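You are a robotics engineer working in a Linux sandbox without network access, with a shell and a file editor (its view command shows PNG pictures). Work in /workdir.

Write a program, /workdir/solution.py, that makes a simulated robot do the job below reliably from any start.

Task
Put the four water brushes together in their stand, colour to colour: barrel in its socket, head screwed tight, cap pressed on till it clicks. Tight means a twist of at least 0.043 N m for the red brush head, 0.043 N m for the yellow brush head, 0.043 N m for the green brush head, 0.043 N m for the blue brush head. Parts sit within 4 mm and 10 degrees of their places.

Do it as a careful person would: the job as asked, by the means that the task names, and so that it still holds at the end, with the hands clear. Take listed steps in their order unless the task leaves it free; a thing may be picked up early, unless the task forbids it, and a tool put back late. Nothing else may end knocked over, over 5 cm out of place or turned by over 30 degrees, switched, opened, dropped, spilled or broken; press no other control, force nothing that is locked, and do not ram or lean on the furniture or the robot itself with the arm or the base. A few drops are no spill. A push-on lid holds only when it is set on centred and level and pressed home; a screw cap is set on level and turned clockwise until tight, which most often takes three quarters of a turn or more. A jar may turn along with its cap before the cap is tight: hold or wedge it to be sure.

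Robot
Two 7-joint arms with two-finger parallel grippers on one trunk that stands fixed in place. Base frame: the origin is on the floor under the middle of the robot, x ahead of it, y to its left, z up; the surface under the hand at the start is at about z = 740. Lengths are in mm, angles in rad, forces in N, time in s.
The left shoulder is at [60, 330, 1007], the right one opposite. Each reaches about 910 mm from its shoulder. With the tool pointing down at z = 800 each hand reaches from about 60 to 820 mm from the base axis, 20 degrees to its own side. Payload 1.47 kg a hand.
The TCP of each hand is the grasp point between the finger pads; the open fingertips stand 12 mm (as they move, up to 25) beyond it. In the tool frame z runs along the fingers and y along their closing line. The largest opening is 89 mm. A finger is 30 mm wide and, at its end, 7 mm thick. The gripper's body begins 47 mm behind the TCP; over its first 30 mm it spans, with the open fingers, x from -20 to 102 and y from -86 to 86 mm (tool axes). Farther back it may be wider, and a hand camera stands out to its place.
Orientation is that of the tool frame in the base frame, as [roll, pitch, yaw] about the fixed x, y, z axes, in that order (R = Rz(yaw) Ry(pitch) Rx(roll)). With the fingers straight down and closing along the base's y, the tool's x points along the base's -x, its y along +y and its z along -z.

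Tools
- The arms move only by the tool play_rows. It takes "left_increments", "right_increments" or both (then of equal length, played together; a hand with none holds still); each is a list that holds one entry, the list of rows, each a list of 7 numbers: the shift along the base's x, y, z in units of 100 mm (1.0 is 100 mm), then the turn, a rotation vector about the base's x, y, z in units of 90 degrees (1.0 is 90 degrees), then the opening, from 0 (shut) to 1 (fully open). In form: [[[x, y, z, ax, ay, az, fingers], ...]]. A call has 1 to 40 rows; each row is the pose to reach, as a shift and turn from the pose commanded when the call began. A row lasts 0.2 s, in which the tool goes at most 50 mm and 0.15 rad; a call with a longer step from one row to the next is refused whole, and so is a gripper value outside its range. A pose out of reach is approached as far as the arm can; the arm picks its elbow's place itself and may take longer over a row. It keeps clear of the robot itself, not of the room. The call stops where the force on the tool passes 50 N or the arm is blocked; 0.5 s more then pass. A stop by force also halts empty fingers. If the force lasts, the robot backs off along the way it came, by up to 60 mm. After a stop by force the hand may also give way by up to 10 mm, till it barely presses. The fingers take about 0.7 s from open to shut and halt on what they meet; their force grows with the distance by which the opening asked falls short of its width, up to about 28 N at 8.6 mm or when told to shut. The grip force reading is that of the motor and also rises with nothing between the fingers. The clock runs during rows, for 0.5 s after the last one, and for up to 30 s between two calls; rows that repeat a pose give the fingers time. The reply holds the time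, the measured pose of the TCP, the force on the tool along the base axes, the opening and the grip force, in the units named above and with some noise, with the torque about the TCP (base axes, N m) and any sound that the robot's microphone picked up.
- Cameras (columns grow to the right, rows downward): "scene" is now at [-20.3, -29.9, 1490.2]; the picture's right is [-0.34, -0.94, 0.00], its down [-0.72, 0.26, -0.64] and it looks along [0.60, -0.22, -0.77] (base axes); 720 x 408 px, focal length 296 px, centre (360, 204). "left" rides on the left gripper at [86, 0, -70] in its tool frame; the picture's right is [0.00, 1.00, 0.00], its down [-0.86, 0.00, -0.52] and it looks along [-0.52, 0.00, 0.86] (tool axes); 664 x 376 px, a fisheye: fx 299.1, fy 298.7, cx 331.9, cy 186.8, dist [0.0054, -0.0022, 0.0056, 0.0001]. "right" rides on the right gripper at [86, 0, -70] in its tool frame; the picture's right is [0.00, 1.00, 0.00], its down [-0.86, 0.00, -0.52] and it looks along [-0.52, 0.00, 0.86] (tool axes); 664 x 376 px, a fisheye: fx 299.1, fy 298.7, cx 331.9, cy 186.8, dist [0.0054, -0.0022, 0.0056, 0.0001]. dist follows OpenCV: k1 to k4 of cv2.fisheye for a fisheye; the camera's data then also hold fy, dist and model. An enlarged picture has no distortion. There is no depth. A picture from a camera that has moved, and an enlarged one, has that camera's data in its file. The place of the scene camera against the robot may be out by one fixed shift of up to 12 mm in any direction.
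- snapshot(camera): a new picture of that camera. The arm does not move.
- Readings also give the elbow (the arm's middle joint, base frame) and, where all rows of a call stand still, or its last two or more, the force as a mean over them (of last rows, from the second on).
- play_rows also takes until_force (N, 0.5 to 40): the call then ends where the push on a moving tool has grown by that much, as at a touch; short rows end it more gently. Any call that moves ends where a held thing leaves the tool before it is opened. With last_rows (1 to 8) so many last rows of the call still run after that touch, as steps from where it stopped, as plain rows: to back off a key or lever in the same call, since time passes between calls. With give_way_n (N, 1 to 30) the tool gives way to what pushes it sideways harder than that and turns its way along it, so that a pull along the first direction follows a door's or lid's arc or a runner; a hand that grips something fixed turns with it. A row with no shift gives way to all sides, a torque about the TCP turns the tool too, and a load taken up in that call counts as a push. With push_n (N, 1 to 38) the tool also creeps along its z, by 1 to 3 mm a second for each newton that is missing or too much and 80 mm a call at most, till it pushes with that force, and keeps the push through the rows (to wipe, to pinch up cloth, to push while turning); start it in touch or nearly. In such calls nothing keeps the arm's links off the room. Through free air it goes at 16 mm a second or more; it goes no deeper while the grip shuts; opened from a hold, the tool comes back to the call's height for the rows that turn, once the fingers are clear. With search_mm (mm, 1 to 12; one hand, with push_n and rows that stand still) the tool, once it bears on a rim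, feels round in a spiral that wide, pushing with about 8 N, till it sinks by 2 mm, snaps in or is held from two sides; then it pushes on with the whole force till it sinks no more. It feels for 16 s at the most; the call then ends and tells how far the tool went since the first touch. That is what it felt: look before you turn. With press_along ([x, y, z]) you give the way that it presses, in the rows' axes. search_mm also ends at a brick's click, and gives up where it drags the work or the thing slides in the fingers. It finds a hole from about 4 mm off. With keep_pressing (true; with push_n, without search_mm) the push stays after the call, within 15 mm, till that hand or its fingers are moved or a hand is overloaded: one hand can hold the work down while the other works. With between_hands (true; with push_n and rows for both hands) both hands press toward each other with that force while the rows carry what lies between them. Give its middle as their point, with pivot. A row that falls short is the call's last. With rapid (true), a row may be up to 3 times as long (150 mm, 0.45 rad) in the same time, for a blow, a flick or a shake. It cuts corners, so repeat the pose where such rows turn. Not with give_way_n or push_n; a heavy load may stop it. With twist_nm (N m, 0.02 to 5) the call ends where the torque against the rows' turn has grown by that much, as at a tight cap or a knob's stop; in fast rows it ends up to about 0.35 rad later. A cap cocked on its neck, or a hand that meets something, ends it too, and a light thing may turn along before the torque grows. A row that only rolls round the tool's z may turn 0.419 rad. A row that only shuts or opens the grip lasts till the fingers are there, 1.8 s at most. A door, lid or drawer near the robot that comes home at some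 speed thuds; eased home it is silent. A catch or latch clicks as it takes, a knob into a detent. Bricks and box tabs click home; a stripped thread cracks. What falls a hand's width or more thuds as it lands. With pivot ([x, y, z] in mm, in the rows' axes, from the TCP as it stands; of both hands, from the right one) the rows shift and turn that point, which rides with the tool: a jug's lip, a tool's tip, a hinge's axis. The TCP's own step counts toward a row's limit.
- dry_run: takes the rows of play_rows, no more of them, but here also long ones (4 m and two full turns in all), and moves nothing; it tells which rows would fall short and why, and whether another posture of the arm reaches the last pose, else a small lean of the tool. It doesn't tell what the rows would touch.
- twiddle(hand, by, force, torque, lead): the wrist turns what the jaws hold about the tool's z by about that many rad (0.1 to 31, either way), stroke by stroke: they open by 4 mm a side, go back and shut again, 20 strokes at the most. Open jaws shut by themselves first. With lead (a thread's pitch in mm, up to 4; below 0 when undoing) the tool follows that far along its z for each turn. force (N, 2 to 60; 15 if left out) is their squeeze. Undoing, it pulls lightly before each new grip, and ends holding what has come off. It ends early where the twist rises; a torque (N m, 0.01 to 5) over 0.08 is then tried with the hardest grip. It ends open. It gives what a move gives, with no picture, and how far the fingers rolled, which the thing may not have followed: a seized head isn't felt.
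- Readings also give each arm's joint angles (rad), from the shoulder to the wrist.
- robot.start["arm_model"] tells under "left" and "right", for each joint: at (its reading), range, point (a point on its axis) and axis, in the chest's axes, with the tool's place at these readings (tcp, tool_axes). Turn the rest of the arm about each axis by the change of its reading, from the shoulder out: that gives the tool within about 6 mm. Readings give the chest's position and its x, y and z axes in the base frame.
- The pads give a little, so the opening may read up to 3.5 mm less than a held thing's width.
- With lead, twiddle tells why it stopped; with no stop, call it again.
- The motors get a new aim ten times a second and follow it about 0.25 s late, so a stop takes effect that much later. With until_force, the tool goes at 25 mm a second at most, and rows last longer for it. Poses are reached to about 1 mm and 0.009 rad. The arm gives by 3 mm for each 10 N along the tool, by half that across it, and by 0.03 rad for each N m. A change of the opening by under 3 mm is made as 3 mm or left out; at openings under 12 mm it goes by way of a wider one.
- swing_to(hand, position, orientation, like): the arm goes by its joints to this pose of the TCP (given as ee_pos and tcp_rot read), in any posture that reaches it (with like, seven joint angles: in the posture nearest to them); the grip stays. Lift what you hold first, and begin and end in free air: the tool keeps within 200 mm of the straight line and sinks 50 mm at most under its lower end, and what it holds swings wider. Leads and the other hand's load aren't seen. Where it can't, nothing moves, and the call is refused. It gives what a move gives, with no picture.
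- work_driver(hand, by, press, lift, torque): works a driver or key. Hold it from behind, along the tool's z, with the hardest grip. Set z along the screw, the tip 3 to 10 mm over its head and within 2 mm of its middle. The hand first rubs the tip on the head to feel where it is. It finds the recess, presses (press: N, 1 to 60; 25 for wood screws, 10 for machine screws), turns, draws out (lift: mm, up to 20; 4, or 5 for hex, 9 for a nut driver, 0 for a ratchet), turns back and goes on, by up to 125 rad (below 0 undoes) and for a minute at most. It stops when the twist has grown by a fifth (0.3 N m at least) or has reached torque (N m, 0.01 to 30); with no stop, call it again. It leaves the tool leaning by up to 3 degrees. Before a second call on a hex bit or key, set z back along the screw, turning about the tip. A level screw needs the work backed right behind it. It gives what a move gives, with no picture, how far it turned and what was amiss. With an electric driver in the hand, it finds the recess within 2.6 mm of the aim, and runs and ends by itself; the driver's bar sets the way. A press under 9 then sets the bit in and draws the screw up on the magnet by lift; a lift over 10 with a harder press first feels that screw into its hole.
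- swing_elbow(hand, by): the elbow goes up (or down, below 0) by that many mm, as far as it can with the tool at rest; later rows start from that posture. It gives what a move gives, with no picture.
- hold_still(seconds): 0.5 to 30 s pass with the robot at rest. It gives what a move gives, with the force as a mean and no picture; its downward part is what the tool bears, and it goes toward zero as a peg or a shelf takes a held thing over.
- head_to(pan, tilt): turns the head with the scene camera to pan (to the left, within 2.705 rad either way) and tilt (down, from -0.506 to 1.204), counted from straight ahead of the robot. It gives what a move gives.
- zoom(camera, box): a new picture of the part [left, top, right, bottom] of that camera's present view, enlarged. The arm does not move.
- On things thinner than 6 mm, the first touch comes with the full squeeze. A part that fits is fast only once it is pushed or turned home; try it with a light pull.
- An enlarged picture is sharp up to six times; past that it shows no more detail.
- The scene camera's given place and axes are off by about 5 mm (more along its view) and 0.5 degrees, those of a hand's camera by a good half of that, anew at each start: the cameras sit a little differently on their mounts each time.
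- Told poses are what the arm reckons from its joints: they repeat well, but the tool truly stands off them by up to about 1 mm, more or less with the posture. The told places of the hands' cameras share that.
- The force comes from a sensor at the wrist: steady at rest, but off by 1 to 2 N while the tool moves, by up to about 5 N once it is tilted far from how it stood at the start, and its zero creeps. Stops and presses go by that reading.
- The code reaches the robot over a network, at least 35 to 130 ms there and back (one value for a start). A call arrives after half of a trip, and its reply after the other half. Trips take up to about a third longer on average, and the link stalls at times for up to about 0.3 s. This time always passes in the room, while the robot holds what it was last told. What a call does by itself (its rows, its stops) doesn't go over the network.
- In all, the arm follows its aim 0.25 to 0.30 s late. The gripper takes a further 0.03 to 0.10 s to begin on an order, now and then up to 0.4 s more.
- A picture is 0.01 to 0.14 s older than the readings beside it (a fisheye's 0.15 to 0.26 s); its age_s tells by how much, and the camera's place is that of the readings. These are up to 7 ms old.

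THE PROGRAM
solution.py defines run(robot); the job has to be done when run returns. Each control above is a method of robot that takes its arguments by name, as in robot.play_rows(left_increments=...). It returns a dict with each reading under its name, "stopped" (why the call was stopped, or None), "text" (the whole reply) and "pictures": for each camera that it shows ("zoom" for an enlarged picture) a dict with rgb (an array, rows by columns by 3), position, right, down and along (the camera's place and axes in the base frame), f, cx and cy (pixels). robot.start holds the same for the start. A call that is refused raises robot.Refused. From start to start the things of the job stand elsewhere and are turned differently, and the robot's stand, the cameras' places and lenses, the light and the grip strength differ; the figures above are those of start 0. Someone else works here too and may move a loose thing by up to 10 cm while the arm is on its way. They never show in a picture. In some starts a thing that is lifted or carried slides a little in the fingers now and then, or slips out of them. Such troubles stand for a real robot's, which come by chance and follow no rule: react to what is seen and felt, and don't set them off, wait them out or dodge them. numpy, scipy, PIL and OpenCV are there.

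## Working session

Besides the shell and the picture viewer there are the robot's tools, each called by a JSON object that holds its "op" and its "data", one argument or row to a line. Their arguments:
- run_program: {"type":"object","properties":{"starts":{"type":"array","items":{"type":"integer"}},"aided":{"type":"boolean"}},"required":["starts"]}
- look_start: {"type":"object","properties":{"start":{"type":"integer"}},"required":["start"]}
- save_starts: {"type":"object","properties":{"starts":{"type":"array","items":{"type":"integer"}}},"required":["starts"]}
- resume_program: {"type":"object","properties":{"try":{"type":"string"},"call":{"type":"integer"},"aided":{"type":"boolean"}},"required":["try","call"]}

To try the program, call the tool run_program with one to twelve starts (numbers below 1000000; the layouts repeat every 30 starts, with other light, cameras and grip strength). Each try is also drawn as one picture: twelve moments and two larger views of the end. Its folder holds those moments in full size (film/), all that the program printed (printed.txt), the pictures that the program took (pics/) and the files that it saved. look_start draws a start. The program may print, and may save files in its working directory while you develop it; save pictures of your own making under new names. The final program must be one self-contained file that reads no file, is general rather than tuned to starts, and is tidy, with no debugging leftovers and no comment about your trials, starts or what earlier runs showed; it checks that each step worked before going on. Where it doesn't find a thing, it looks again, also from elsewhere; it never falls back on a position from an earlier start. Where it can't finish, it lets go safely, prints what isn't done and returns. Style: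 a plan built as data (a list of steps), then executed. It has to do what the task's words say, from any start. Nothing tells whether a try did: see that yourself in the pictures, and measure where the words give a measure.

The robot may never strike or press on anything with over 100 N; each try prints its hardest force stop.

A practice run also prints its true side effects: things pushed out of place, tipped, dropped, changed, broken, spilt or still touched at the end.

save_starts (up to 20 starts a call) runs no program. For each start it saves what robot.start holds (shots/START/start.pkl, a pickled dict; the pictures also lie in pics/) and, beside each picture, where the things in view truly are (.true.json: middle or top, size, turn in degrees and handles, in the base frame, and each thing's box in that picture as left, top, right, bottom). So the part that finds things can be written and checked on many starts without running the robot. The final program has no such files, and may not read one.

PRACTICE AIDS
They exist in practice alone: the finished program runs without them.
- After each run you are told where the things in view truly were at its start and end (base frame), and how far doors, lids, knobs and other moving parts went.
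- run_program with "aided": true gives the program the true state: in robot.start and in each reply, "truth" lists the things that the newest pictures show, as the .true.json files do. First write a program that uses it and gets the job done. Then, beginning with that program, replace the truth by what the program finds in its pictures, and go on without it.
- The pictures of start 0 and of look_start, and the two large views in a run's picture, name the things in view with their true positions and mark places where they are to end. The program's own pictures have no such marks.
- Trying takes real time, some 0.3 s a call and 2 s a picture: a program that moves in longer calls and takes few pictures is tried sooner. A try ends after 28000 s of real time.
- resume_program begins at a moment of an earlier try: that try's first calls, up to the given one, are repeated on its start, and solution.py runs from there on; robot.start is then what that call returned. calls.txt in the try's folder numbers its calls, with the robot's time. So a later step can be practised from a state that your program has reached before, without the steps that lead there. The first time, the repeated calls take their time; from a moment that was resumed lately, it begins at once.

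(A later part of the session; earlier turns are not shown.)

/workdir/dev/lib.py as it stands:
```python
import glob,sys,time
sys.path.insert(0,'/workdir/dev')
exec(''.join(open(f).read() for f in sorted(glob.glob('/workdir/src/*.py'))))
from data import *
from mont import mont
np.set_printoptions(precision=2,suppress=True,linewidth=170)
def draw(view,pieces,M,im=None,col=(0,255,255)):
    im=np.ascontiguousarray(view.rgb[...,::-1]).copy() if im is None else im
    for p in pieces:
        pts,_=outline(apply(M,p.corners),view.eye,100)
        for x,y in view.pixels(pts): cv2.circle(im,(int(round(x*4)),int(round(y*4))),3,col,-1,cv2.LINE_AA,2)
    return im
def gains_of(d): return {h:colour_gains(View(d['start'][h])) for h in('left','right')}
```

```bash
cd /workdir && cat src/d_bench.py && sed -n 1,130p src/g_job.py
```

```text
# --------------------------------------------------------------------- parts

Kind = namedtuple("Kind", [
    "body", "white",  # sections of the coloured and of the white solid
    "rods",  # (from, to, radius, spread in x) that cover the part
    "handle", "leans",  # where along it, and at which slants in degrees, it is held for mounting
    "mouth", "caught", "rest", "seat"])  # its base over the table as it enters, once safely in, set down, and fast
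KINDS = {
    "barrel": Kind(body=[(0, 3.5, 3.9, 0.8), (4, 6, 3.9, 0.8), (92, 6, 3.9, 0.8), (96, 4.4, 3.9, 0.8)],
                   white=[(96, 3.9), (102.7, 3.9)], rods=[(2, 94, 7, 3), (94, 103, 4.3, 0)],
                   handle=(82, 86, 72), leans=(35, 45, 25, 55), mouth=40, caught=27, rest=8, seat=8),
    "head": Kind(body=[(0, 8.3), (2, 8.75), (14.2, 8.75), (15.8, 8.2)], white=[(15.8, 4.95), (24, 4.95), (33.8, 2.7)],
                 rods=[(0, 16, 8.6, 0), (16, 30, 5, 0), (30, 49, 2.7, 0)],
                 handle=(10, 12, 14), leans=(45, 38, 53, 65), mouth=111, caught=108.7, rest=107.7, seat=104),
    "cap": Kind(body=[(0, 7.3), (41.9, 7.3), (43.8, 4.8)], white=[], rods=[(0, 44, 7.5, 0)],
                handle=(28, 20, 36), leans=(35, 45, 25, 15, 55), mouth=153, caught=130, rest=120.5, seat=119)}
LYING = np.array([frame(way, np.cross(way, UP)) for rise in np.radians([0, 20, -20, 45, -45, 85, -85])
                  for angle in np.linspace(0, 2 * np.pi, int(35 * np.cos(rise) ** 3) + 1, endpoint=False)
                  for way in [heading(angle) * np.cos(rise) + UP * np.sin(rise)]])


class Part:
    """A barrel, head or cap.  Its z runs from the end that goes down in the finished brush."""

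    def __init__(self, colour, kind):
        self.colour, self.kind = colour, kind
        body, white, self.rods, self.handle, self.leans, self.mouth, self.caught, self.rest, self.seat = KINDS[kind]
        self.pieces = [Piece(colour, solid(*body))] + ([Piece("white", solid(*white))] if white else [])
        self.coloured = self.pieces[:1] + [Piece(None, corners) for _, corners in self.pieces[1:]]  # for pale grounds
        self.length, self.width = body[-1][0], 2 * sum(self.rods[0][2:])  # of the coloured body
        self.height = self.rods[-1][1]
        self.pose = None  # None while it is held, or its place isn't known
        self.mounted = self.clicked = self.fast = False
        self.missed = False  # it was left in the stand, but not seen there at the last look
        self.fumbles = 0  # failed tries at taking it where it lies

    def __str__(self):
        return f"{self.colour} {self.kind}"

    def middle(self):
        return apply(self.pose, UP * self.length / 2)

    def blocks(self, matrix):
        return [block(matrix, UP * (low + high) / 2, [spread, 0, (high - low - radius) / 2], radius)
                for low, high, radius, spread in self.rods]

    def balls(self, matrix):
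        return np.array([(*apply(matrix, UP * z), radius + spread) for low, high, radius, spread in self.rods
                         for z in np.linspace(low + radius, high - radius / 2, 1 + int((high - low) / radius))])

    def reversed(self, matrix):
        return matrix @ pose(UP * self.length, about(0, np.pi))

    def fit(self, start, views, screens, doubt=0.7):
        """The better fit of the part lying at a pose this way round or the other."""
        fits = [fit(self.pieces, way, views, (6, 6, 6, 0.3, 0.3, 0.01), 5.0, screens, doubt)
                for way in (start, self.reversed(start))]
        merits = [found.agreement + 0.3 * self.whiteness(found.pose, views, screens) for found in fits]
        return fits[int(merits[1] > merits[0] + 0.02)]

    def whiteness(self, matrix, views, screens):
        """Above 0 if the views show white where a pose puts the white end, below 0 if they show something else."""
        votes = []
        for (_, corners), view in itertools.product(self.pieces[1:], views):
            points = apply(matrix, (corners[::8] + corners.mean(0)) / 2)
            shown = view.shows(points, [*screens, self.blocks(matrix)[0]])
            votes += [*(likeness(view.colours(points), "white") - 0.4)[shown]]
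        return sum(votes) / max(len(votes), 12)

    def search(self, views, vote, screens):
        """The best fit of the part wherever it could fill the cells of its colour; None if there are none."""
        half = self.length / 2
        inside = [4.5 * side + UP * z for side in (X, Y, -X, -Y) for z in np.linspace(3 - half, half - 3, 4)]
        beyond = np.outer([-half - 9, -half - 5, half + 5, half + 9], UP)
        probes = [(self.colour, 1, inside), (self.colour, -0.5, beyond)]
        probes += [("white", 0.3, np.outer(np.linspace(half + 3, corners[-1, 2] - half - 3, 3), UP))
                   for _, corners in self.pieces[1:]]
        centres = vote.cells[vote.of(self.colour) > 0.6]
        centres = centres[distance(centres, screens) > 4.5] if len(centres) else centres
        fits = []
        for guess in itertools.islice(vote.ranked(centres, LYING, probes, 0.45), 14):
            found = self.fit(guess @ pose(-UP * half), views, screens)
            fits += [found] if distance(apply(found.pose, UP * half), screens) > 2.5 else []
            if len(fits) >= 4 and best_fit(fits).agreement > 0.65:
                break
        return best_fit(fits + [self.fit(lying(best_fit(fits).pose), views, screens)]) if fits else None


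# --------------------------------------------------------------------- bench

STAND_TOP, BOARD_TOP = TABLE + 40, TABLE + 8
SOCKETS = {colour: np.array([along, 6.2, 0]) for colour, along in zip(COLOURS, (-84, -28, 28, 84))}
DOTS = [Piece(colour, solid((0, 8.4)) + socket - 26 * Y) for colour, socket in SOCKETS.items()]
LEVEL = (8, 8, 1, 0.003, 0.003, 0.1)  # slack for things that stand flat
MAP_LOW, MAP_HIGH = (180, -700), (1000, 400)


def over_socket(part, height):
    """The point of the stand's frame at a height in line with a part's socket."""
    return SOCKETS[part.colour] + UP * (height - STAND_TOP)


def lying(matrix):
    """The same place of a part, with its y turned as far down as it goes."""
    return pose(matrix[:3, 3], frame(matrix[:3, 2], np.cross(matrix[:3, 2], UP) + 1e-9))


def rim(half, inset):
    """Points round a rectangle, a little inside it."""
    a, b = np.array(half) - inset
    return np.array([(x, y, 0) for x in np.linspace(-a, a, 8) for y in (-b, b)]
                    + [(x, y, 0) for x in (-a, a) for y in np.linspace(-b, b, 5)[1:-1]])


def yaws(low, high, step):
    return about(2, np.radians(np.arange(low, high, step)))


def levelled(matrix, height):
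    return pose([*matrix[:2, 3], height], frame(UP, matrix[:3, 0]))


def layer(views, height, step, screens=()):
    return Vote(views, [*MAP_LOW, height], [*MAP_HIGH, height], step, screens)


class Bench:
    """What stands on the table and round it."""

    def __init__(self, wall):
        self.wall, here = wall, np.eye(4)
        self.table = block(here, [700, 0, TABLE - 300], [620, 900, 300])
        self.trunk = [block(here, [-80, 0, 900], [0, 0, 650], 70)]
        self.trunk += [block(here, [x, y, 700], [0, 0, 170], 62) for x, y, _ in SHOULDER.values()]
        self.unseen = [block(here, [600, 0, TABLE], [400, 900, 170]), block(here, [1050, 0, TABLE], [180, 900, 280])]
        self.boards, self.cards, self.clutter = [], [], []
        self.stand = None  # the pose of the middle of its top
        self.bare = np.zeros((0, 3))  # places with free table all round
        self.parts = {(colour, kind): Part(colour, kind) for kind in KINDS for colour in COLOURS}

    def stand_blocks(self):
        return [] if self.stand is None else [block(self.stand, -20 * UP, [115, 36, 20])]

    def supports(self):
        return [self.table, *self.boards, *self.stand_blocks()]

    def loose(self):
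        return [part for part in self.parts.values() if not part.mounted and part.pose is not None]

    def part_blocks(self, *without):
        return [one for part in self.parts.values() if part.pose is not None and part not in without
                for one in part.blocks(part.pose)]

    def blocks(self, *without):
        wall = block(np.eye(4), [400, self.wall - 500, 1000], [1500, 500, 1000])
        fixed = [wall, *self.trunk, *self.unseen, *self.cards, *self.clutter, *self.supports()]
        return fixed + self.part_blocks(*without)

    def screens(self, *without):
        return self.cards + self.stand_blocks() + self.part_blocks(*without)

    def seat(self, part):
        """The part's pose in the finished brush: on the part under it as last measured, else on the stand."""
        seat, under = self.stand @ pose(over_socket(part, TABLE + part.seat)), self.under(part)
        if under and under.mounted:
            seat[:3, 3] = apply(under.pose, UP * (part.rest - under.seat)) + UP * (part.seat - part.rest)
        return seat

    def landmarks(self):
        """The stand's dots and what shows of the parts in it, as pieces in its frame."""
        standing = [(part.colour, part.pieces[0].corners + over_socket(part, part.pose[2, 3]))
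                    for part in self.parts.values() if part.mounted]
        return DOTS + [Piece(colour, np.maximum(corners, [-np.inf, -np.inf, 0])) for colour, corners in standing]

    def brush(self, part):
        return [other for other in self.parts.values() if other.colour == part.colour]

    def under(self, part):
        """The part that this one goes onto; None for a barrel."""
        return self.parts.get((part.colour, {"head": "barrel", "cap": "head"}.get(part.kind)))

    def move_stand(self, stand):
        self.stand = levelled(stand, STAND_TOP)
        for part in self.parts.values():
            if part.mounted:
                part.pose = self.stand @ pose(over_socket(part, part.pose[2, 3]))

    def settled(self, part, matrix):
        """A measured pose, raised or lowered a little so that the part rests on what is under it, not beside it."""
        rings = part.pieces[0].corners.reshape(-1, 48, 3)
        skin = np.concatenate([np.linspace(rings[:-1], rings[1:], 20).reshape(-1, 3), [UP * part.height]])
        cores = [one._replace(half=np.maximum(one.half - [2.5, 2.5, 0], 0)) for one in self.supports()]
        gap = distance(apply(matrix, skin), cores).min() - 0.15
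        return shifted(matrix, -UP * gap) if abs(gap) < 5 else matrix

    # Mapping from pictures taken high above the table

    def map(self, views, held=()):
        self.find_stand(views)
        self.find_boards(views)
        floor = layer(views, TABLE, 2.0, self.stand_blocks())
        self.find_wall(floor)
        self.find_cards(views, floor)
        self.find_parts(views, held)
        self.find_clutter(floor)
        self.unseen = []

    def find_stand(self, views):
        vote, first = layer(views, STAND_TOP, 3.0), DOTS[0].corners.mean(0)
        probes = [(look, 0.25, corners[::12] * 0.4 + corners.mean(0) * 0.6 - first) for look, corners in DOTS]
        probes += [("white", 0.5, rim((115, 36), 6) - first)]
        guesses = vote.ranked(vote.cells[vote.of(DOTS[0].look) > 0.2], yaws(0, 360, 1.5), probes, 0.6)
        starts = [guess @ pose(-first) for guess in itertools.islice(guesses, 4)]
        starts += [] if self.stand is None else [self.stand]
        fits = [fit(self.landmarks(), start, views, LEVEL) for start in starts]
        if not fits or best_fit(fits).agreement < 0.35:
            raise Trouble("the stand is not to be seen")
        self.move_stand(best_fit(fits).pose)

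    def find_boards(self, views):
        """The long board has a row of pegs, the barrels' board two rails."""
        vote, screens = layer(views, BOARD_TOP, 4.0, self.stand_blocks()), self.stand_blocks()
        pegs = [([x, 0, 0], [0.7, 0.7, 7.5], 3) for x in np.linspace(-164.5, 164.5, 8)]
        rails = [([0, y, 0], [96, 4, 9], 0) for y in (-26, 26)]
        self.boards = []
        for half, fittings in ((195, 35), pegs), ((110, 65), rails):
            vote.of("board")[distance(vote.cells, self.boards) < 6] = 0
            share = cv2.blur(vote.of("board")[:, :, 0], (half[1] // 2 + 1,) * 2)
            probes = [("board", 1, rim(half, 7)), ("board", -1, rim(half, -7)), ("board", 0.3, rim(half, 20))]
            guesses = vote.ranked(vote.cells[:, :, 0][share > 0.35 * share.max()], yaws(0, 180, 2), probes, 0.5)
            shape = [Piece("board", solid((-6, 0.1, *half), (0, 0.1, *half)))]
            fits = [fit(shape, guess, views, LEVEL, 8.0, screens) for guess in itertools.islice(guesses, 3)]
            if fits and best_fit(fits).agreement > 0.35:
                top = levelled(best_fit(fits).pose, BOARD_TOP)
                self.boards += [block(top, -10 * UP, [*half, 10])] + [block(top, *fitting) for fitting in fittings]

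    def find_wall(self, floor):
        """The wall rises just behind the table's edge."""
        ys, wood = floor.cells[0, :, 0, 1], np.median(floor.of("table")[70:270, :, 0], 0)
        steps = np.convolve(wood, np.r_[np.ones(8), -np.ones(8)] / 8, "same") * (np.abs(ys - self.wall) < 25)
        if steps.max() > 0.3:
            self.wall = ys[np.argmax(steps)] - 2

    def find_cards(self, views, floor):
        """The instruction cards lean back from a foot edge that faces the robot."""
        across = np.linspace(-200, 200, 21)
        probes = [("white", 1, [(x, y, 0) for x in (2, 6, 14) for y in across]),
                  ("table", 1, [(x, y, 0) for x in (-4, -10) for y in across]),
                  ("table", 0.2, [(12, y, 0) for y in (-228, -216, 216, 228)])]
        edge = floor.cells[(floor.of("white") > 0.4) & (np.roll(floor.of("table"), 3, 0) > 0.4)]
        face = [Piece(look, solid((low, 0.1, 0, half), (high, 0.1, 0, half)))
                for look, low, high, half in (("white", 0, 30, 213), (None, 20, 320, 230))]
        lean = pose(4 * UP, about(1, np.radians(35)))
        face = [Piece(look, apply(lean, corners)) for look, corners in face]
        self.cards = []
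        for _ in range(2):
            for guess in itertools.islice(floor.ranked(edge, yaws(-10, 10, 0.5), probes, 0.9), 1):
                foot = levelled(fit(face, guess, views, (8, 8, 0.1, 0.001, 0.001, 0.03), 8.0).pose, TABLE)
                self.cards.append(block(foot @ lean, [59, 0, 165], [60, 218, 168]))
                edge = edge[np.abs(edge[:, 1] - foot[1, 3]) > 400]

    def find_parts(self, views, held):
        wanted = [part for part in self.parts.values() if (part.missed or not part.mounted) and part not in held]
        for part in self.loose():
            part.pose = None
        screens = self.stand_blocks() + self.part_blocks()
        vote = Vote(views, [*MAP_LOW, TABLE + 4], [*MAP_HIGH, TABLE + 56], 4.0, screens)
        for part in sorted(wanted, key=lambda part: -part.length):
            found = part.search(views, vote, self.screens())
            if found and found.agreement > (0.55 if part.mounted else 0.4):
                part.pose = self.settled(part, found.pose)
                part.mounted = part.clicked = part.fast = part.missed = False

    def find_clutter(self, floor):
        """Box in whatever else hides the table, and note where the table is bare."""
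        cells, table = floor.cells[:, :, 0], floor.of("table")[:, :, 0]
        known = hidden(cells, np.array([400, 0, 5000]), self.cards + self.boards) | (cells[..., 1] < self.wall + 15)
        for card in self.cards:
            known |= apply(inv(card.pose), cells)[..., 0] > -55
        known |= distance(cells + 6 * UP, self.boards + self.screens()) < 14
        other = (table < 0.35) & ~known & (floor.shown.sum(0)[:, :, 0] > 1) & (cells[..., 0] > 300)
        other = cv2.morphologyEx(other.astype(np.uint8), cv2.MORPH_OPEN, np.ones((5, 5)))
        count, labels = cv2.connectedComponents(cv2.morphologyEx(other, cv2.MORPH_CLOSE, np.ones((9, 9))))
        self.clutter = []
        for patch in (labels == label for label in range(1, count)):
            middle, size, angle = cv2.minAreaRect(cells[patch][:, :2].astype(np.float32))
            height = 24 if floor.of("board")[:, :, 0][patch].mean() > 0.5 else 55
            self.clutter.append(block(pose([*middle, TABLE], about(2, np.radians(angle))), 0 * UP,
                                      [size[0] / 2 + 2, size[1] / 2 + 2, height]))
        wood = (floor.each("table").max(0)[:, :, 0] > 0.4).astype(np.uint8)
        wood = cv2.morphologyEx(wood, cv2.MORPH_CLOSE, np.ones((25, 25)))
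        inland = cv2.erode(wood, np.ones((65, 65)), borderValue=0) > 0
        self.bare = cells[::10, ::10][inland[::10, ::10]]


# ------------------------------------------------------------------- the job

ROUNDS, ATTEMPTS, PATIENCE = 2, 3, 30  # through the plan, at a step, and setbacks in all
TIGHT = 0.09  # N m: twice what is asked, to be sure of it
STROKES = 2.8, 1.0  # the short one is for when the hand has little room to roll
# Where to try a part's mate, in steps back and aside; the distance from the camera is the least certain.
GROPING = [(0, 0), (-1, 0), (1, 0), (-2, 0), (2, 0), (0.5, 1), (-0.5, -1), (-0.5, 1), (0.5, -1), (-3, 0), (3, 0),
           (-1.7, 1), (-1.7, -1), (1.7, 1), (1.7, -1), (-4, 0), (4, 0)]


def needed(thing, lack):
    if thing is None:
        raise Trouble(lack)
    return thing


def awkward(part, pick):
    return pick.hold.risk + 2 * part.fumbles >= 4


def alike(pick, other):
    return pick.arm is other.arm and norm(turn_between(pick.hold.tool, other.hold.tool)) < 0.5


class Job:
    """The actions that the plan is made of.  Each raises Trouble unless it is seen or felt to have worked."""

    def __init__(self, robot):
        pictures = robot.start["pictures"]
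        gains = {side: colour_gains(View(pictures[side])) for side in SHOULDER}
        self.bench = Bench(side_wall(View(pictures["right"], gains["right"])))
        self.arms = left, right = [Arm(robot, side, self.bench, gains[side]) for side in ("left", "right")]
        left.other, right.other = right, left
        self.planner = Planner(self.bench, self.arms)
        self.random = np.random.default_rng(2)
        self.surveys, self.mapped, self.setbacks = 0, False, Counter()

    def holder(self):
        return next((arm for arm in self.arms if arm.load), None)

    # Looking

    def survey(self):
        """Map the table from above; from other spots each time."""
        left, right = self.arms
        rows = self.bench.wall + np.array([150, 380, 600, 780])
        tours = [(arm, [(450, first), (690, first), (690, second), (450, second)])
                 for arm, first, second in ((left, rows[2], rows[3]), (right, rows[1], rows[0]))]
        views = []
        for arm, spots in tours[::-1] if right.load else tours:
            arm.other.park()
            if not arm.load:
                arm.set_opening(FULL_OPENING)
            for spot in spots:
                eye = [*(spot + self.random.uniform(-40, 30, 2) * bool(self.surveys)), TABLE + 350]
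                blocks = arm.obstacles()
                tools = [pose(eye, frame(-UP, heading(roll))) @ inv(CAMERA) for roll in np.radians([-90, -60, -120])]
                options = [arm.reach([tool], blocks) for tool in tools if room_along([tool], arm.balls(), blocks) > 12]
                if any(len(goals) for goals, _ in options):
                    arm.travel(*map(np.concatenate, zip(*options)))
                    arm.calibrate()
                    views.append(arm.snapshot())
        self.surveys += 1
        if len(views) < 2:
            raise Trouble("the cameras cannot be brought over the table")
        self.bench.map(views, [arm.load for arm in self.arms])
        self.mapped = True

    def check_stand(self, views, doubt=0.7):
        bench = self.bench
        found = fit(bench.landmarks(), bench.stand, views, LEVEL, 6.0, doubt=doubt)
        if found.agreement < 0.35 or norm(found.pose[:3, 3] - bench.stand[:3, 3]) > 9:
            raise Trouble("the stand is not where it was")
        bench.move_stand(found.pose)

    def check_mounted(self, part, views, slack=(3, 3, 2, 0.02, 0.02, 0.02), doubt=0.25):
        """Measure a part in the stand."""
        bench, under = self.bench, self.bench.under(part)
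        behind = [Piece(None, apply(inv(part.pose) @ under.pose, under.pieces[0].corners))] if under else []

        def measure(start):
            return fit(part.coloured + behind, start, views, slack, 4.0, bench.screens(*bench.brush(part)), doubt)

        found = measure(part.pose)
        if found.agreement < 0.5:
            found = best_fit([found] + [measure(shifted(part.pose, 4.5 * way)) for way in (X, Y, -X, -Y)])
        part.missed = found.agreement < 0.35
        if part.missed:
            raise Trouble(f"the {part} is not to be seen in its place")
        part.pose = found.pose

    def check_loose(self, part, views):
        """Measure a loose part and its neighbours from close by."""
        bench, before = self.bench, part.middle()
        screens = bench.screens(part)
        found = part.fit(lying(part.pose), views, screens, 0.3)
        if found.agreement < 0.8:
            vote = Vote(views, [*(before[:2] - part.length / 2 - 22), TABLE + 2],
                        [*(before[:2] + part.length / 2 + 22), before[2] + 30], 2.5)
            found = best_fit([found, part.search(views, vote, screens) or found])
        if found.agreement < 0.5 or norm(apply(found.pose, UP * part.length / 2) - before) > 12:
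            raise Trouble(f"the {part} is not where it was")
        part.pose = bench.settled(part, found.pose)
        for other in bench.loose():
            if other is not part and norm(other.middle() - before) < 70:
                found = other.fit(lying(other.pose), views, bench.screens(other))
                if found.agreement > 0.6 and found.seen > 0.5:
                    other.pose = bench.settled(other, found.pose)

    @staticmethod
    def check_grip(arm, view):
        """Measure how the held part sits in the fingers.  A barrel that slides swings about its upper end."""
        part = arm.load
        slack = (0.3, 0.4, 5, 0.08 if part.kind == "barrel" else 0.015, 0.02, 0.01)
        held, reach, pinch = arm.tool @ arm.grip, 3 + part.length / 16, 0.6 * part.length * UP
        askew = best_fit([fit(part.coloured, held @ pose(pinch, about(1, angle)) @ pose(-pinch), [view],
                              (0.5, 0.4, 5, 0.015, 0.1, 0.01), reach, doubt=0.03) for angle in (-0.15, 0.15)])
        found = fit(part.coloured, held, [view], slack, reach, doubt=0.03, pivot=UP * part.length)
        found = askew if askew.agreement > found.agreement + 0.25 else found
        if found.agreement < 0.2 or abs(found.pose[:3, 2] @ arm.tool[:3, 1]) > 0.07:
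            raise Trouble(f"the {part} has shifted in the fingers")
        arm.grip = inv(arm.tool) @ found.pose

    # Handling

    def choose_pick(self, part, detour, earlier=None):
        """A pick for mounting, unless another one and the detour by the bare table cost less; or None."""
        direct = self.planner.pick(part, True, earlier=earlier) if detour else None
```

```bash
cd /workdir && cat dev/pk.py | head -40; sed -n 204,225p runs/046_start76/debug.txt | cut -c1-250; sed -n 262,276p runs/046_start76/debug.txt | cut -c1-250; python3 dev/pk.py 046:76:660-700,870-890
```

```text
import cv2,glob,numpy as np,sys
def pack(ims,W=2400):
    rows=[[]]
    for i in ims:
        if sum(j.shape[1] for j in rows[-1])+i.shape[1]>W: rows.append([])
        rows[-1].append(i)
    return np.vstack([np.pad(np.hstack(r),((0,0),(0,W-sum(j.shape[1] for j in r)),(0,0))) for r in rows])
ims=[]
for a in sys.argv[1:]:
    r,s,ns=a.split(':')
    for n in ns.split(','):
        lo,hi=(n.split('-')*2)[:2]
        for f in sorted(glob.glob(f'/workdir/runs/{r}_start{s}/d*.jpg')):
            if int(lo)<=int(f.split('/')[-1][1:5])<=int(hi):
                im=cv2.imread(f); cv2.putText(im,s+' '+f.split('/')[-1][1:-4],(5,25),0,0.8,(255,0,255),2); ims.append(im)
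cv2.imwrite('/workdir/pics/m1.png',cv2.resize(pack(ims),None,fx=0.62,fy=0.62,interpolation=cv2.INTER_AREA))
  pick green cap right (25, 1, 0, 0, 0) m4.5 cost 1.1  cpu 0.66
  took True w 15.10 F [-0.1  0.  -0.3] off [-0.1  0.6 -0.3]
  lay down green cap #635
   #638 play_rows stopped in row 20 (right hand): the held thing left the tool  
!! set on the green cap: the green cap slipped out of the fingers #638
 survey #639
  missing [] [(array([-0.2, -1.2, -0.5]), True), (array([-0.5,  0.2, -2.4]), True)]
  pick green cap left (45, 1, 0, 0, 0) m4.5 cost 2.7  cpu 0.11
  loose green cap ag 0.11 rev 0.13 white 0.00 0.00 moved [0. 0. 0.] err [-27.7 363.4  -2.5] tilt 136/0
  took False w 27.50 F [0.7 0.5 0.4] off [-42.7 -31.9  92.5]
!! set on the green cap: the green cap is not where it was #668
 survey #669
  missing [] [(array([-0.2, -1.2, -0.5]), True), (array([-0.5,  0.2, -2.4]), True)]
  pick green cap left (25, 0, 0, 0, 0) m4.5 cost 0.6  cpu 5.02
  loose green cap ag 0.04 rev 0.06 white 0.00 0.00 moved [0. 0. 0.] err [-24.6 353.5  12.9] tilt 45/0
  took False w 27.30 F [0.9 1.2 0.5] off [-40.6  -6.2 103.9]
!! set on the green cap: the green cap is not where it was #696
 survey #697
  missing [] [(array([-0.2, -1.2, -0.5]), True), (array([-0.5,  0.2, -2.4]), True)]
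set on the blue cap #717 t 1476.90
  pick blue cap right (35, 0, 0, 0, 0) m4.5 cost 0.6 M cpu 0.63
  loose blue cap ag 0.95 rev 0.81 white 0.00 0.00 moved [ 1.1  2.5 -0.5] err [ 0.7  1.1 -0.5] tilt 90/90
  loose green cap ag 0.03 rev 0.19 white 0.00 0.00 moved [0. 0. 0.] err [-27.2 343.5  26.1] tilt 135/0
  took False w 26.70 F [1.7 1.  0.4] off [-43.3  40.7 103.3]
!! set on the green cap: the green cap is not where it was #850
 survey #851
  missing [] [(array([-0.2, -1.2, -0.5]), True), (array([-0.5,  0.2, -2.4]), True)]
  pick green cap right (45, 1, -150, -25, 0) m2 cost 8.9  cpu 1.15
  ASIDE for green cap False
  loose green cap ag 0.81 rev 0.81 white 0.00 0.00 moved [ 0.1  0.3 -5.8] err [ 1.3  0.3 -5.7] tilt 178/0
   feel stop [527.4   5.4 806.3] [0.4 0.2 0.7]
  NUDGE green cap None [ 0.1  0.3 -5.8] #883 err [ 1.3  0.3 -5.7] tilt 178/0
  took False w 88.80 F [-0.4  0.6  0.9] off [-192.4 -331.1  340. ]
!! set on the green cap: the fingertips did not come down on the green cap #883
 survey #884
  missing [] [(array([-0.2, -1.2, -0.5]), True), (array([-0.5,  0.2, -2.4]), True)]
  pick green cap left (25, 1, -14, 0, 0) m4.5 cost 1.3  cpu 3.28
```

View /workdir/pics/m1.png

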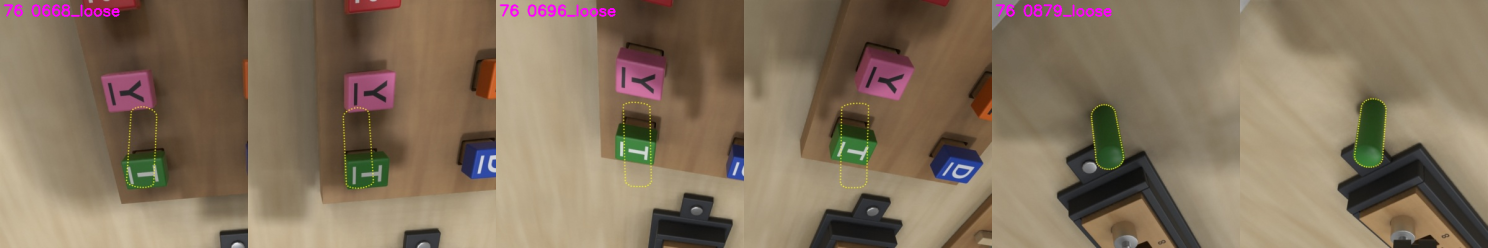

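View /workdir/runs/046_start76/film.png

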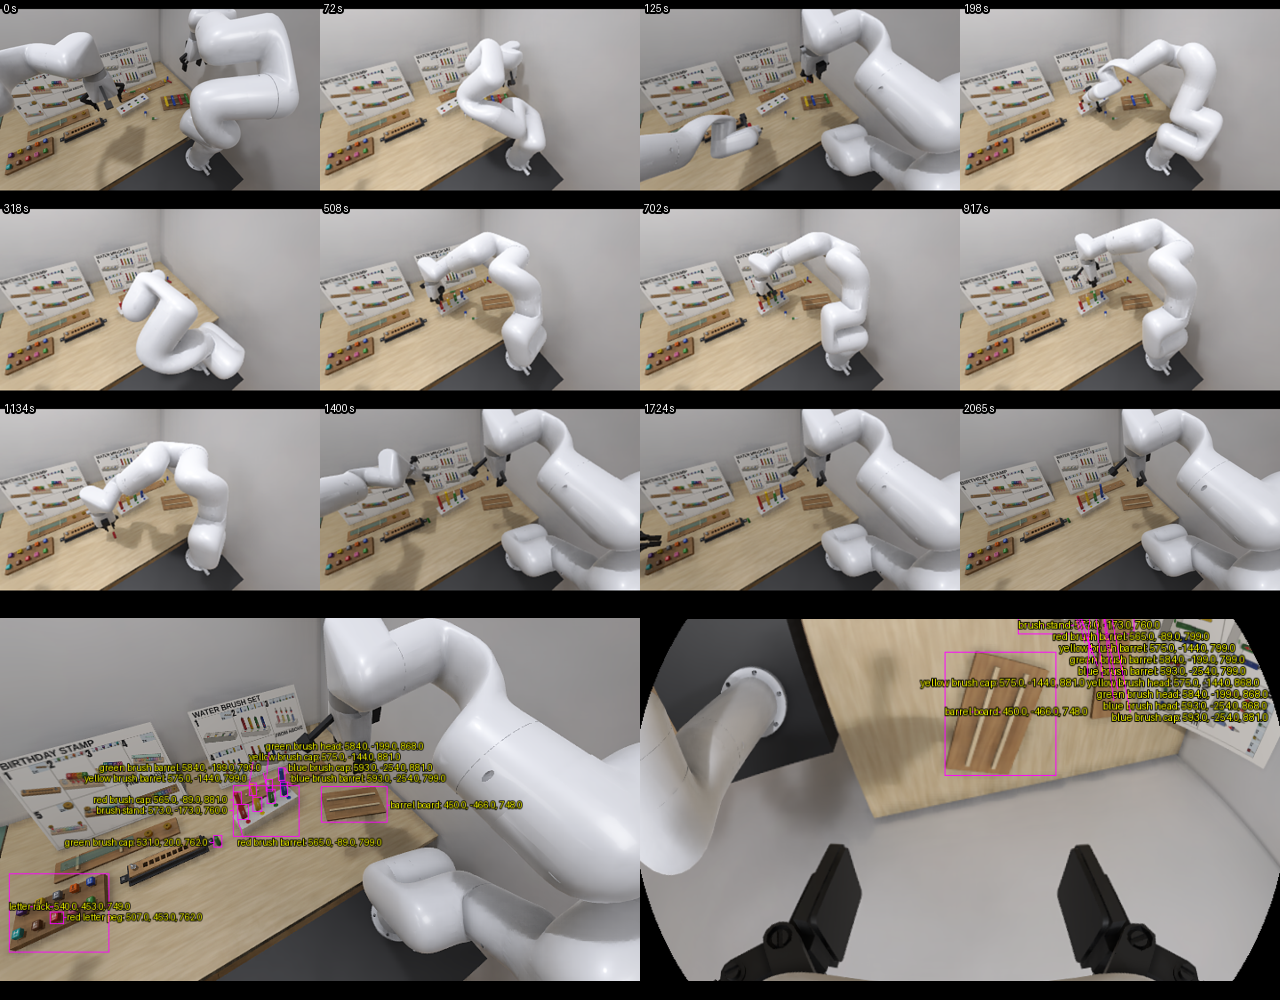

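```bash
cd /workdir && cat dev/rp.py; cat dev/debug.py | head -120; ls runs/046_start76/*.pkl | tr '\n' ' '
```

```text
"""pictures of a run by call number"""
from lib import *
import json,pickle,re,os
def pic(f):
    j=json.load(open(f[:-4]+'.json')); p={k:(np.array(v) if isinstance(v,list) else v) for k,v in j.items()}; p['rgb']=cv2.imread(f)[...,::-1].copy(); return p
class Run:
    def __init__(s,r,st):
        s.d=d=f'/workdir/runs/{r}_start{st}'
        calls=[l.split() for l in open(d+'/calls.txt') if l[0].isdigit()]
        ns=[int(c[0]) for c in calls if c[3] in('zoom','snapshot')]
        fs=sorted([f for f in glob.glob(d+'/pics/*.png') if not os.path.basename(f).startswith('000')],key=lambda f:int(os.path.basename(f).split('_')[0]))
        s.files=dict(zip(ns,fs)); s.n=(len(ns),len(fs))
        s.gains={h:colour_gains(View(pic(f'{d}/pics/000_{h}.png'))) for h in('left','right')}
        s.log=open(d+'/debug.txt').read().split('\n')
        l=[l for l in s.log if 'missing' in l][-1]; o=re.findall(r'array\(\[(.*?)\]\)',l); s.off={h:np.array([float(x) for x in a.split(',')]) for h,a in zip(('left','right'),o)}
    def view(s,n,side=None):
        f=s.files[n]; side=side or f[:-4].split('_')[-1]; p=pic(f)
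        if 'zoom' in f: return View(p,s.gains[side],s.off[side])
        a=Arm.__new__(Arm); a.width,a.load,a.gains,a.offset=88.8,None,s.gains[side],s.off[side]; a.tool=pose(p['position'],frame(p['along'],p['right']))@inv(CAMERA)
        return a.view(p,True)
    def bench(s,name):
        d,parts,T=pickle.load(open(f'{s.d}/{name}.pkl','rb')); b=Bench(d['wall'])
        def un(x):
            if isinstance(x,tuple) and isinstance(x[0],str): return Block(*x[1:])
            return [un(i) for i in x] if isinstance(x,list) else x
        for k,v in d.items(): setattr(b,k,un(v))
        for k,(p,m) in parts.items(): b.parts[k].pose,b.parts[k].mounted=p,m
        return b,T
    def arms(s,b):
        class R: Refused=Exception
        r=R(); r.start=pickle.load(open('/workdir/shots/0/start.pkl','rb'))
        A=[Arm(r,h,b,1) for h in('left','right')]; A[0].other,A[1].other=A[1],A[0]
        for a in A: a.q=REST.copy(); a.tool=tool_pose(a.side,a.q)
        return A,Planner(b,A)
def dots(im,v,pts,col):
    for x,y in v.pixels(pts): cv2.circle(im,(int(round(x*4)),int(round(y*4))),4,col,-1,cv2.LINE_AA,2)


# ---- development aids
import pickle, time, traceback
np.set_printoptions(precision=1, suppress=True, linewidth=200)
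_run = run
SWINGS = []; CHECKS = []; PICK = None
def D(*a): open('debug.txt', 'a').write(' '.join(f'{x:.2f}' if isinstance(x, float) else str(x) for x in a) + '\n')
class Spy:
    def __init__(s, robot): s.r = robot; s.Refused = robot.Refused; s.start = robot.start; s.n = 0; s.truth = {}; s.t = 0; s.pics = 0
    def __getattr__(s, n):
        def f(**k):
            s.n += 1
            try: r = getattr(s.r, n)(**k)
            except s.Refused as e:
                s.n -= 1; D('   REFUSED', n, str(e)[:150])
                if n == 'swing_to': SWINGS.append((k['hand'], 0, [a.q for a in JOB.arms], np.array(k['like']) * SIGNS[k['hand']], None, any(a.load for a in JOB.arms)))
                raise
            if n == 'swing_to': SWINGS.append((k['hand'], 1, [a.q for a in JOB.arms], np.array(k['like']) * SIGNS[k['hand']], np.array(r[k['hand'] + '_joint angles']) * SIGNS[k['hand']], any(a.load for a in JOB.arms)))
            s.t = r.get('time', s.t); s.pics += n in ('zoom', 'snapshot')
            for t in r.get('truth', []): s.truth[t['name']] = t
            if (r.get('stopped') and 'force on the tool changed' not in r['stopped']) or r.get('heard') or 'out of reach' in r.get('text', ''):
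                D('   #%d' % s.n, n, str(r.get('stopped'))[:60], r.get('heard', ''), 'OUT OF REACH' * ('out of reach' in r['text']))
            if 'search_mm' in k: D('   search:', [l for l in r['text'].split('\n') if not l.startswith(('left', 'right', 'chest', 'head', 'time'))])
            return r
        return f
def err(part, M):
    t = SPY.truth.get(f'{part.colour} brush {part.kind}')
    return '' if t is None else f"err {apply(M, UP * part.height / 2) - t['centre']} tilt {np.degrees(np.arccos(M[2, 2])):.0f}/{t['tilt']}"
_fit = fit; LAST = []; NFIT = [0]
def fit(*a, **k):
    f = _fit(*a, **k); NFIT[0] += 1; LAST.append((f, a)); del LAST[:-40]; return f
def picture(tag, f, pieces, views):
    ims = []
    for v in views:
        im = np.ascontiguousarray(v.rgb[..., ::-1]).copy()
        for p in [p for p in pieces if p.look]:
            for x, y in v.pixels(outline(apply(f, p.corners), v.eye, 70)[0]): cv2.circle(im, (int(x * 4), int(y * 4)), 5, (0, 255, 255), -1, cv2.LINE_AA, 2)
        ims.append(cv2.resize(im, (int(im.shape[1] * 400 / im.shape[0]), 400), interpolation=cv2.INTER_AREA))
    cv2.imwrite(f'd{SPY.n:04d}_{tag}.jpg', np.hstack(ims))
def wrap(cls, name, before=None, after=None):
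    raw = cls.__dict__[name]; static = isinstance(raw, staticmethod); f = raw.__func__ if static else raw
    def g(*a, **k):
        b = a if static else a[1:]
        memo = before(*b, **k) if before else None
        r = None
        try:
            r = f(*a, **k); return r
        finally:
            if after: after(memo, r, *b, **k)
    setattr(cls, name, staticmethod(g) if static else g)
def a_stand(m, r, views, *x):
    f, a = LAST[-1]; t = SPY.truth.get('brush stand')
    D('  stand ag', float(f.agreement), 'seen', float(f.seen), 'moved', (f.pose - a[1])[:3, 3], 'err', t and f.pose[:2, 3] - t['centre'][:2])
    if f.agreement < 0.6: picture('stand', f.pose, a[0], views)
def keep(tag, part, a):
    CHECKS.append(dict(tag=tag, n=SPY.n, part=(part.colour, part.kind), args=[[tuple(p) for p in a[0]], a[1], [dict(v.__dict__, rgb=cv2.imencode('.jpg', v.rgb, [1, 97])[1], screens=[tuple(b) for b in v.screens]) for v in a[2]], a[3], a[4], [tuple(b) for b in a[5]] if len(a) > 5 else []], truth=SPY.truth.get(f'{part.colour} brush {part.kind}')))
def a_mounted(m, r, part, views, *x, **k):
    keep('mounted', part, LAST[-1][1])
    f, a = next((x for x in LAST[::-1] if x[0].pose is part.pose), LAST[-1]); D('  mounted', part, 'ag', float(f.agreement), 'seen', float(f.seen), 'moved', (f.pose - a[1])[:3, 3], 'z', float(f.pose[2, 3]), err(part, f.pose), 'RETRY' * (NFIT[0] - m > 1))
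    picture('mounted', f.pose, a[0], views)
def a_loose(m, r, part, views):
    f = _fit(part.pieces, part.pose, views, (.01,) * 6, 1, JOB.bench.screens(part))
    g = _fit(part.pieces, part.reversed(part.pose), views, (6, 6, 6, 0.3, 0.3, 0.01), 5.0, JOB.bench.screens(part), 0.3)
    D('  loose', part, 'ag', float(f.agreement), 'rev', float(g.agreement), 'white', *(float(part.whiteness(x.pose, views, JOB.bench.screens(part))) for x in (f, g)), 'moved', part.middle() - m, err(part, part.pose)); picture('loose', part.pose, part.pieces, views)
def a_grip(m, r, arm, view):
    keep('grip', arm.load, LAST[-1][1])
    f, a = LAST[-1]; M = arm.tool @ arm.grip; d = inv(a[1]) @ M
    D('  grip ag', float(f.agreement), 'base moved', d[:3, 3], 'turn', np.degrees(turn_between(np.eye(4), d)), err(arm.load, M)); picture('grip', M, a[0], a[2])
def a_pick(m, p, part, *x):
    D('  pick', part, p and f'{p.arm.side} {p.hold.way} m{p.hold.margin} cost {p.cost:.1f} {"M" * p.for_mounting}', 'cpu', time.process_time() - m)
    global PICK; PICK = p
    if not p or p.cost > 4: dump_bench(f'b{SPY.n:04d}')
def plain(x):
    if isinstance(x, Block): return ('B', *x)
    if isinstance(x, list): return [plain(i) for i in x]
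    return x
def dump_bench(name):
    b = JOB.bench
    pickle.dump(({k: plain(v) for k, v in b.__dict__.items() if k != 'parts'}, {k: (p.pose, p.mounted) for k, p in b.parts.items()}, SPY.truth), open(name + '.pkl', 'wb'))
def a_take(m, r, part, *x, **k):
    if PICK: D('  took', bool(r), 'w', PICK.arm.width, 'F', PICK.arm.force, 'off', (PICK.arm.tool - PICK.hold.tool)[:3, 3] - 70 * UP * bool(r))
wrap(Job, 'take', None, a_take); wrap(Job, 'lay_aside', None, lambda m, r, p: D('  ASIDE for', p, r))
wrap(Job, 'nudge', lambda p: p.middle(), lambda m, r, p: D('  NUDGE', p, r, p.middle() - m, '#%d' % SPY.n, err(p, p.pose)))
wrap(Job, 'check_stand', None, a_stand); wrap(Job, 'check_mounted', lambda *a, **k: NFIT[0], a_mounted); wrap(Job, 'check_loose', lambda p, v: p.middle(), a_loose)
wrap(Job, 'check_grip', None, a_grip); wrap(Job, 'choose_pick', lambda *a: time.process_time(), a_pick)
wrap(Job, 'insert', None, lambda m, r, arm, part, way: D('  insert', arm.side, 'angle %.0f' % np.degrees(way.angle), 'cost', float(way.cost), 'back/side/up', np.array([way.back, way.side, UP]) @ (arm.tool[:3, 3] - way.tool[:3, 3]), 'F', arm.force, 'w', arm.width))
wrap(Job, 'lay_down', lambda arm: D('  lay down', arm.load, '#%d' % SPY.n))
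wrap(Job, 'survey', lambda: D(' survey #%d' % SPY.n), lambda m, r: D('  missing', [str(p) for p in JOB.bench.parts.values() if p.pose is None], [(a.offset, bool(a.calibrated)) for a in JOB.arms]))
wrap(Job, 'attempt', lambda step: (not step.part or (reached(step.needs) and not reached(step.gives))) and D(step.name, '#%d' % SPY.n, 't', float(SPY.t)))
_read = Arm.read
def read(arm, reply): _read(arm, reply); arm.force = np.array(reply[arm.side + '_contact_force'])
Arm.read = read
_call = Arm.call; TW = [0, 0]
def call(arm, control, **k):
    r = _call(arm, control, **k)
    if control == 'twiddle':
        TW[0] += r['fingers rolled']; TW[1] = max(TW[1], norm(arm.force))
        if r['stopped']: D('  twiddled', arm.side, float(TW[0]), 'maxF', float(TW[1]), 'z', arm.tool[2, 3], 'room', float(joint_room(arm.q))); TW[:] = 0, 0
    return r
Arm.call = call
_feel = Arm.feel_to
def feel(arm, target, force=4.0, step=4.0):
    r = _feel(arm, target, force, step)
    if step < 1 or force == 2: D('   feel', 'free' if r else 'stop', arm.tool[:3, 3], arm.force)
    return r
Arm.feel_to = feel
_init = Job.__init__
def init(self, robot):
    global JOB; JOB = self; _init(self, robot)
Job.__init__ = init
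_print = print
def print(*a):
    import sys
    D('!!', *a, '#%d' % SPY.n); _print(*a)
    if sys.exc_info()[0] not in (None, Trouble): D('!! CRASH', traceback.format_exc())
def run(robot):
    global SPY; SPY = Spy(robot); t0 = time.time()
    try: _run(SPY)
    except Exception: D(traceback.format_exc()); raise
runs/046_start76/b0085.pkl runs/046_start76/b0815.pkl runs/046_start76/b0871.pkl runs/046_start76/b0931.pkl runs/046_start76/data.pkl 
```

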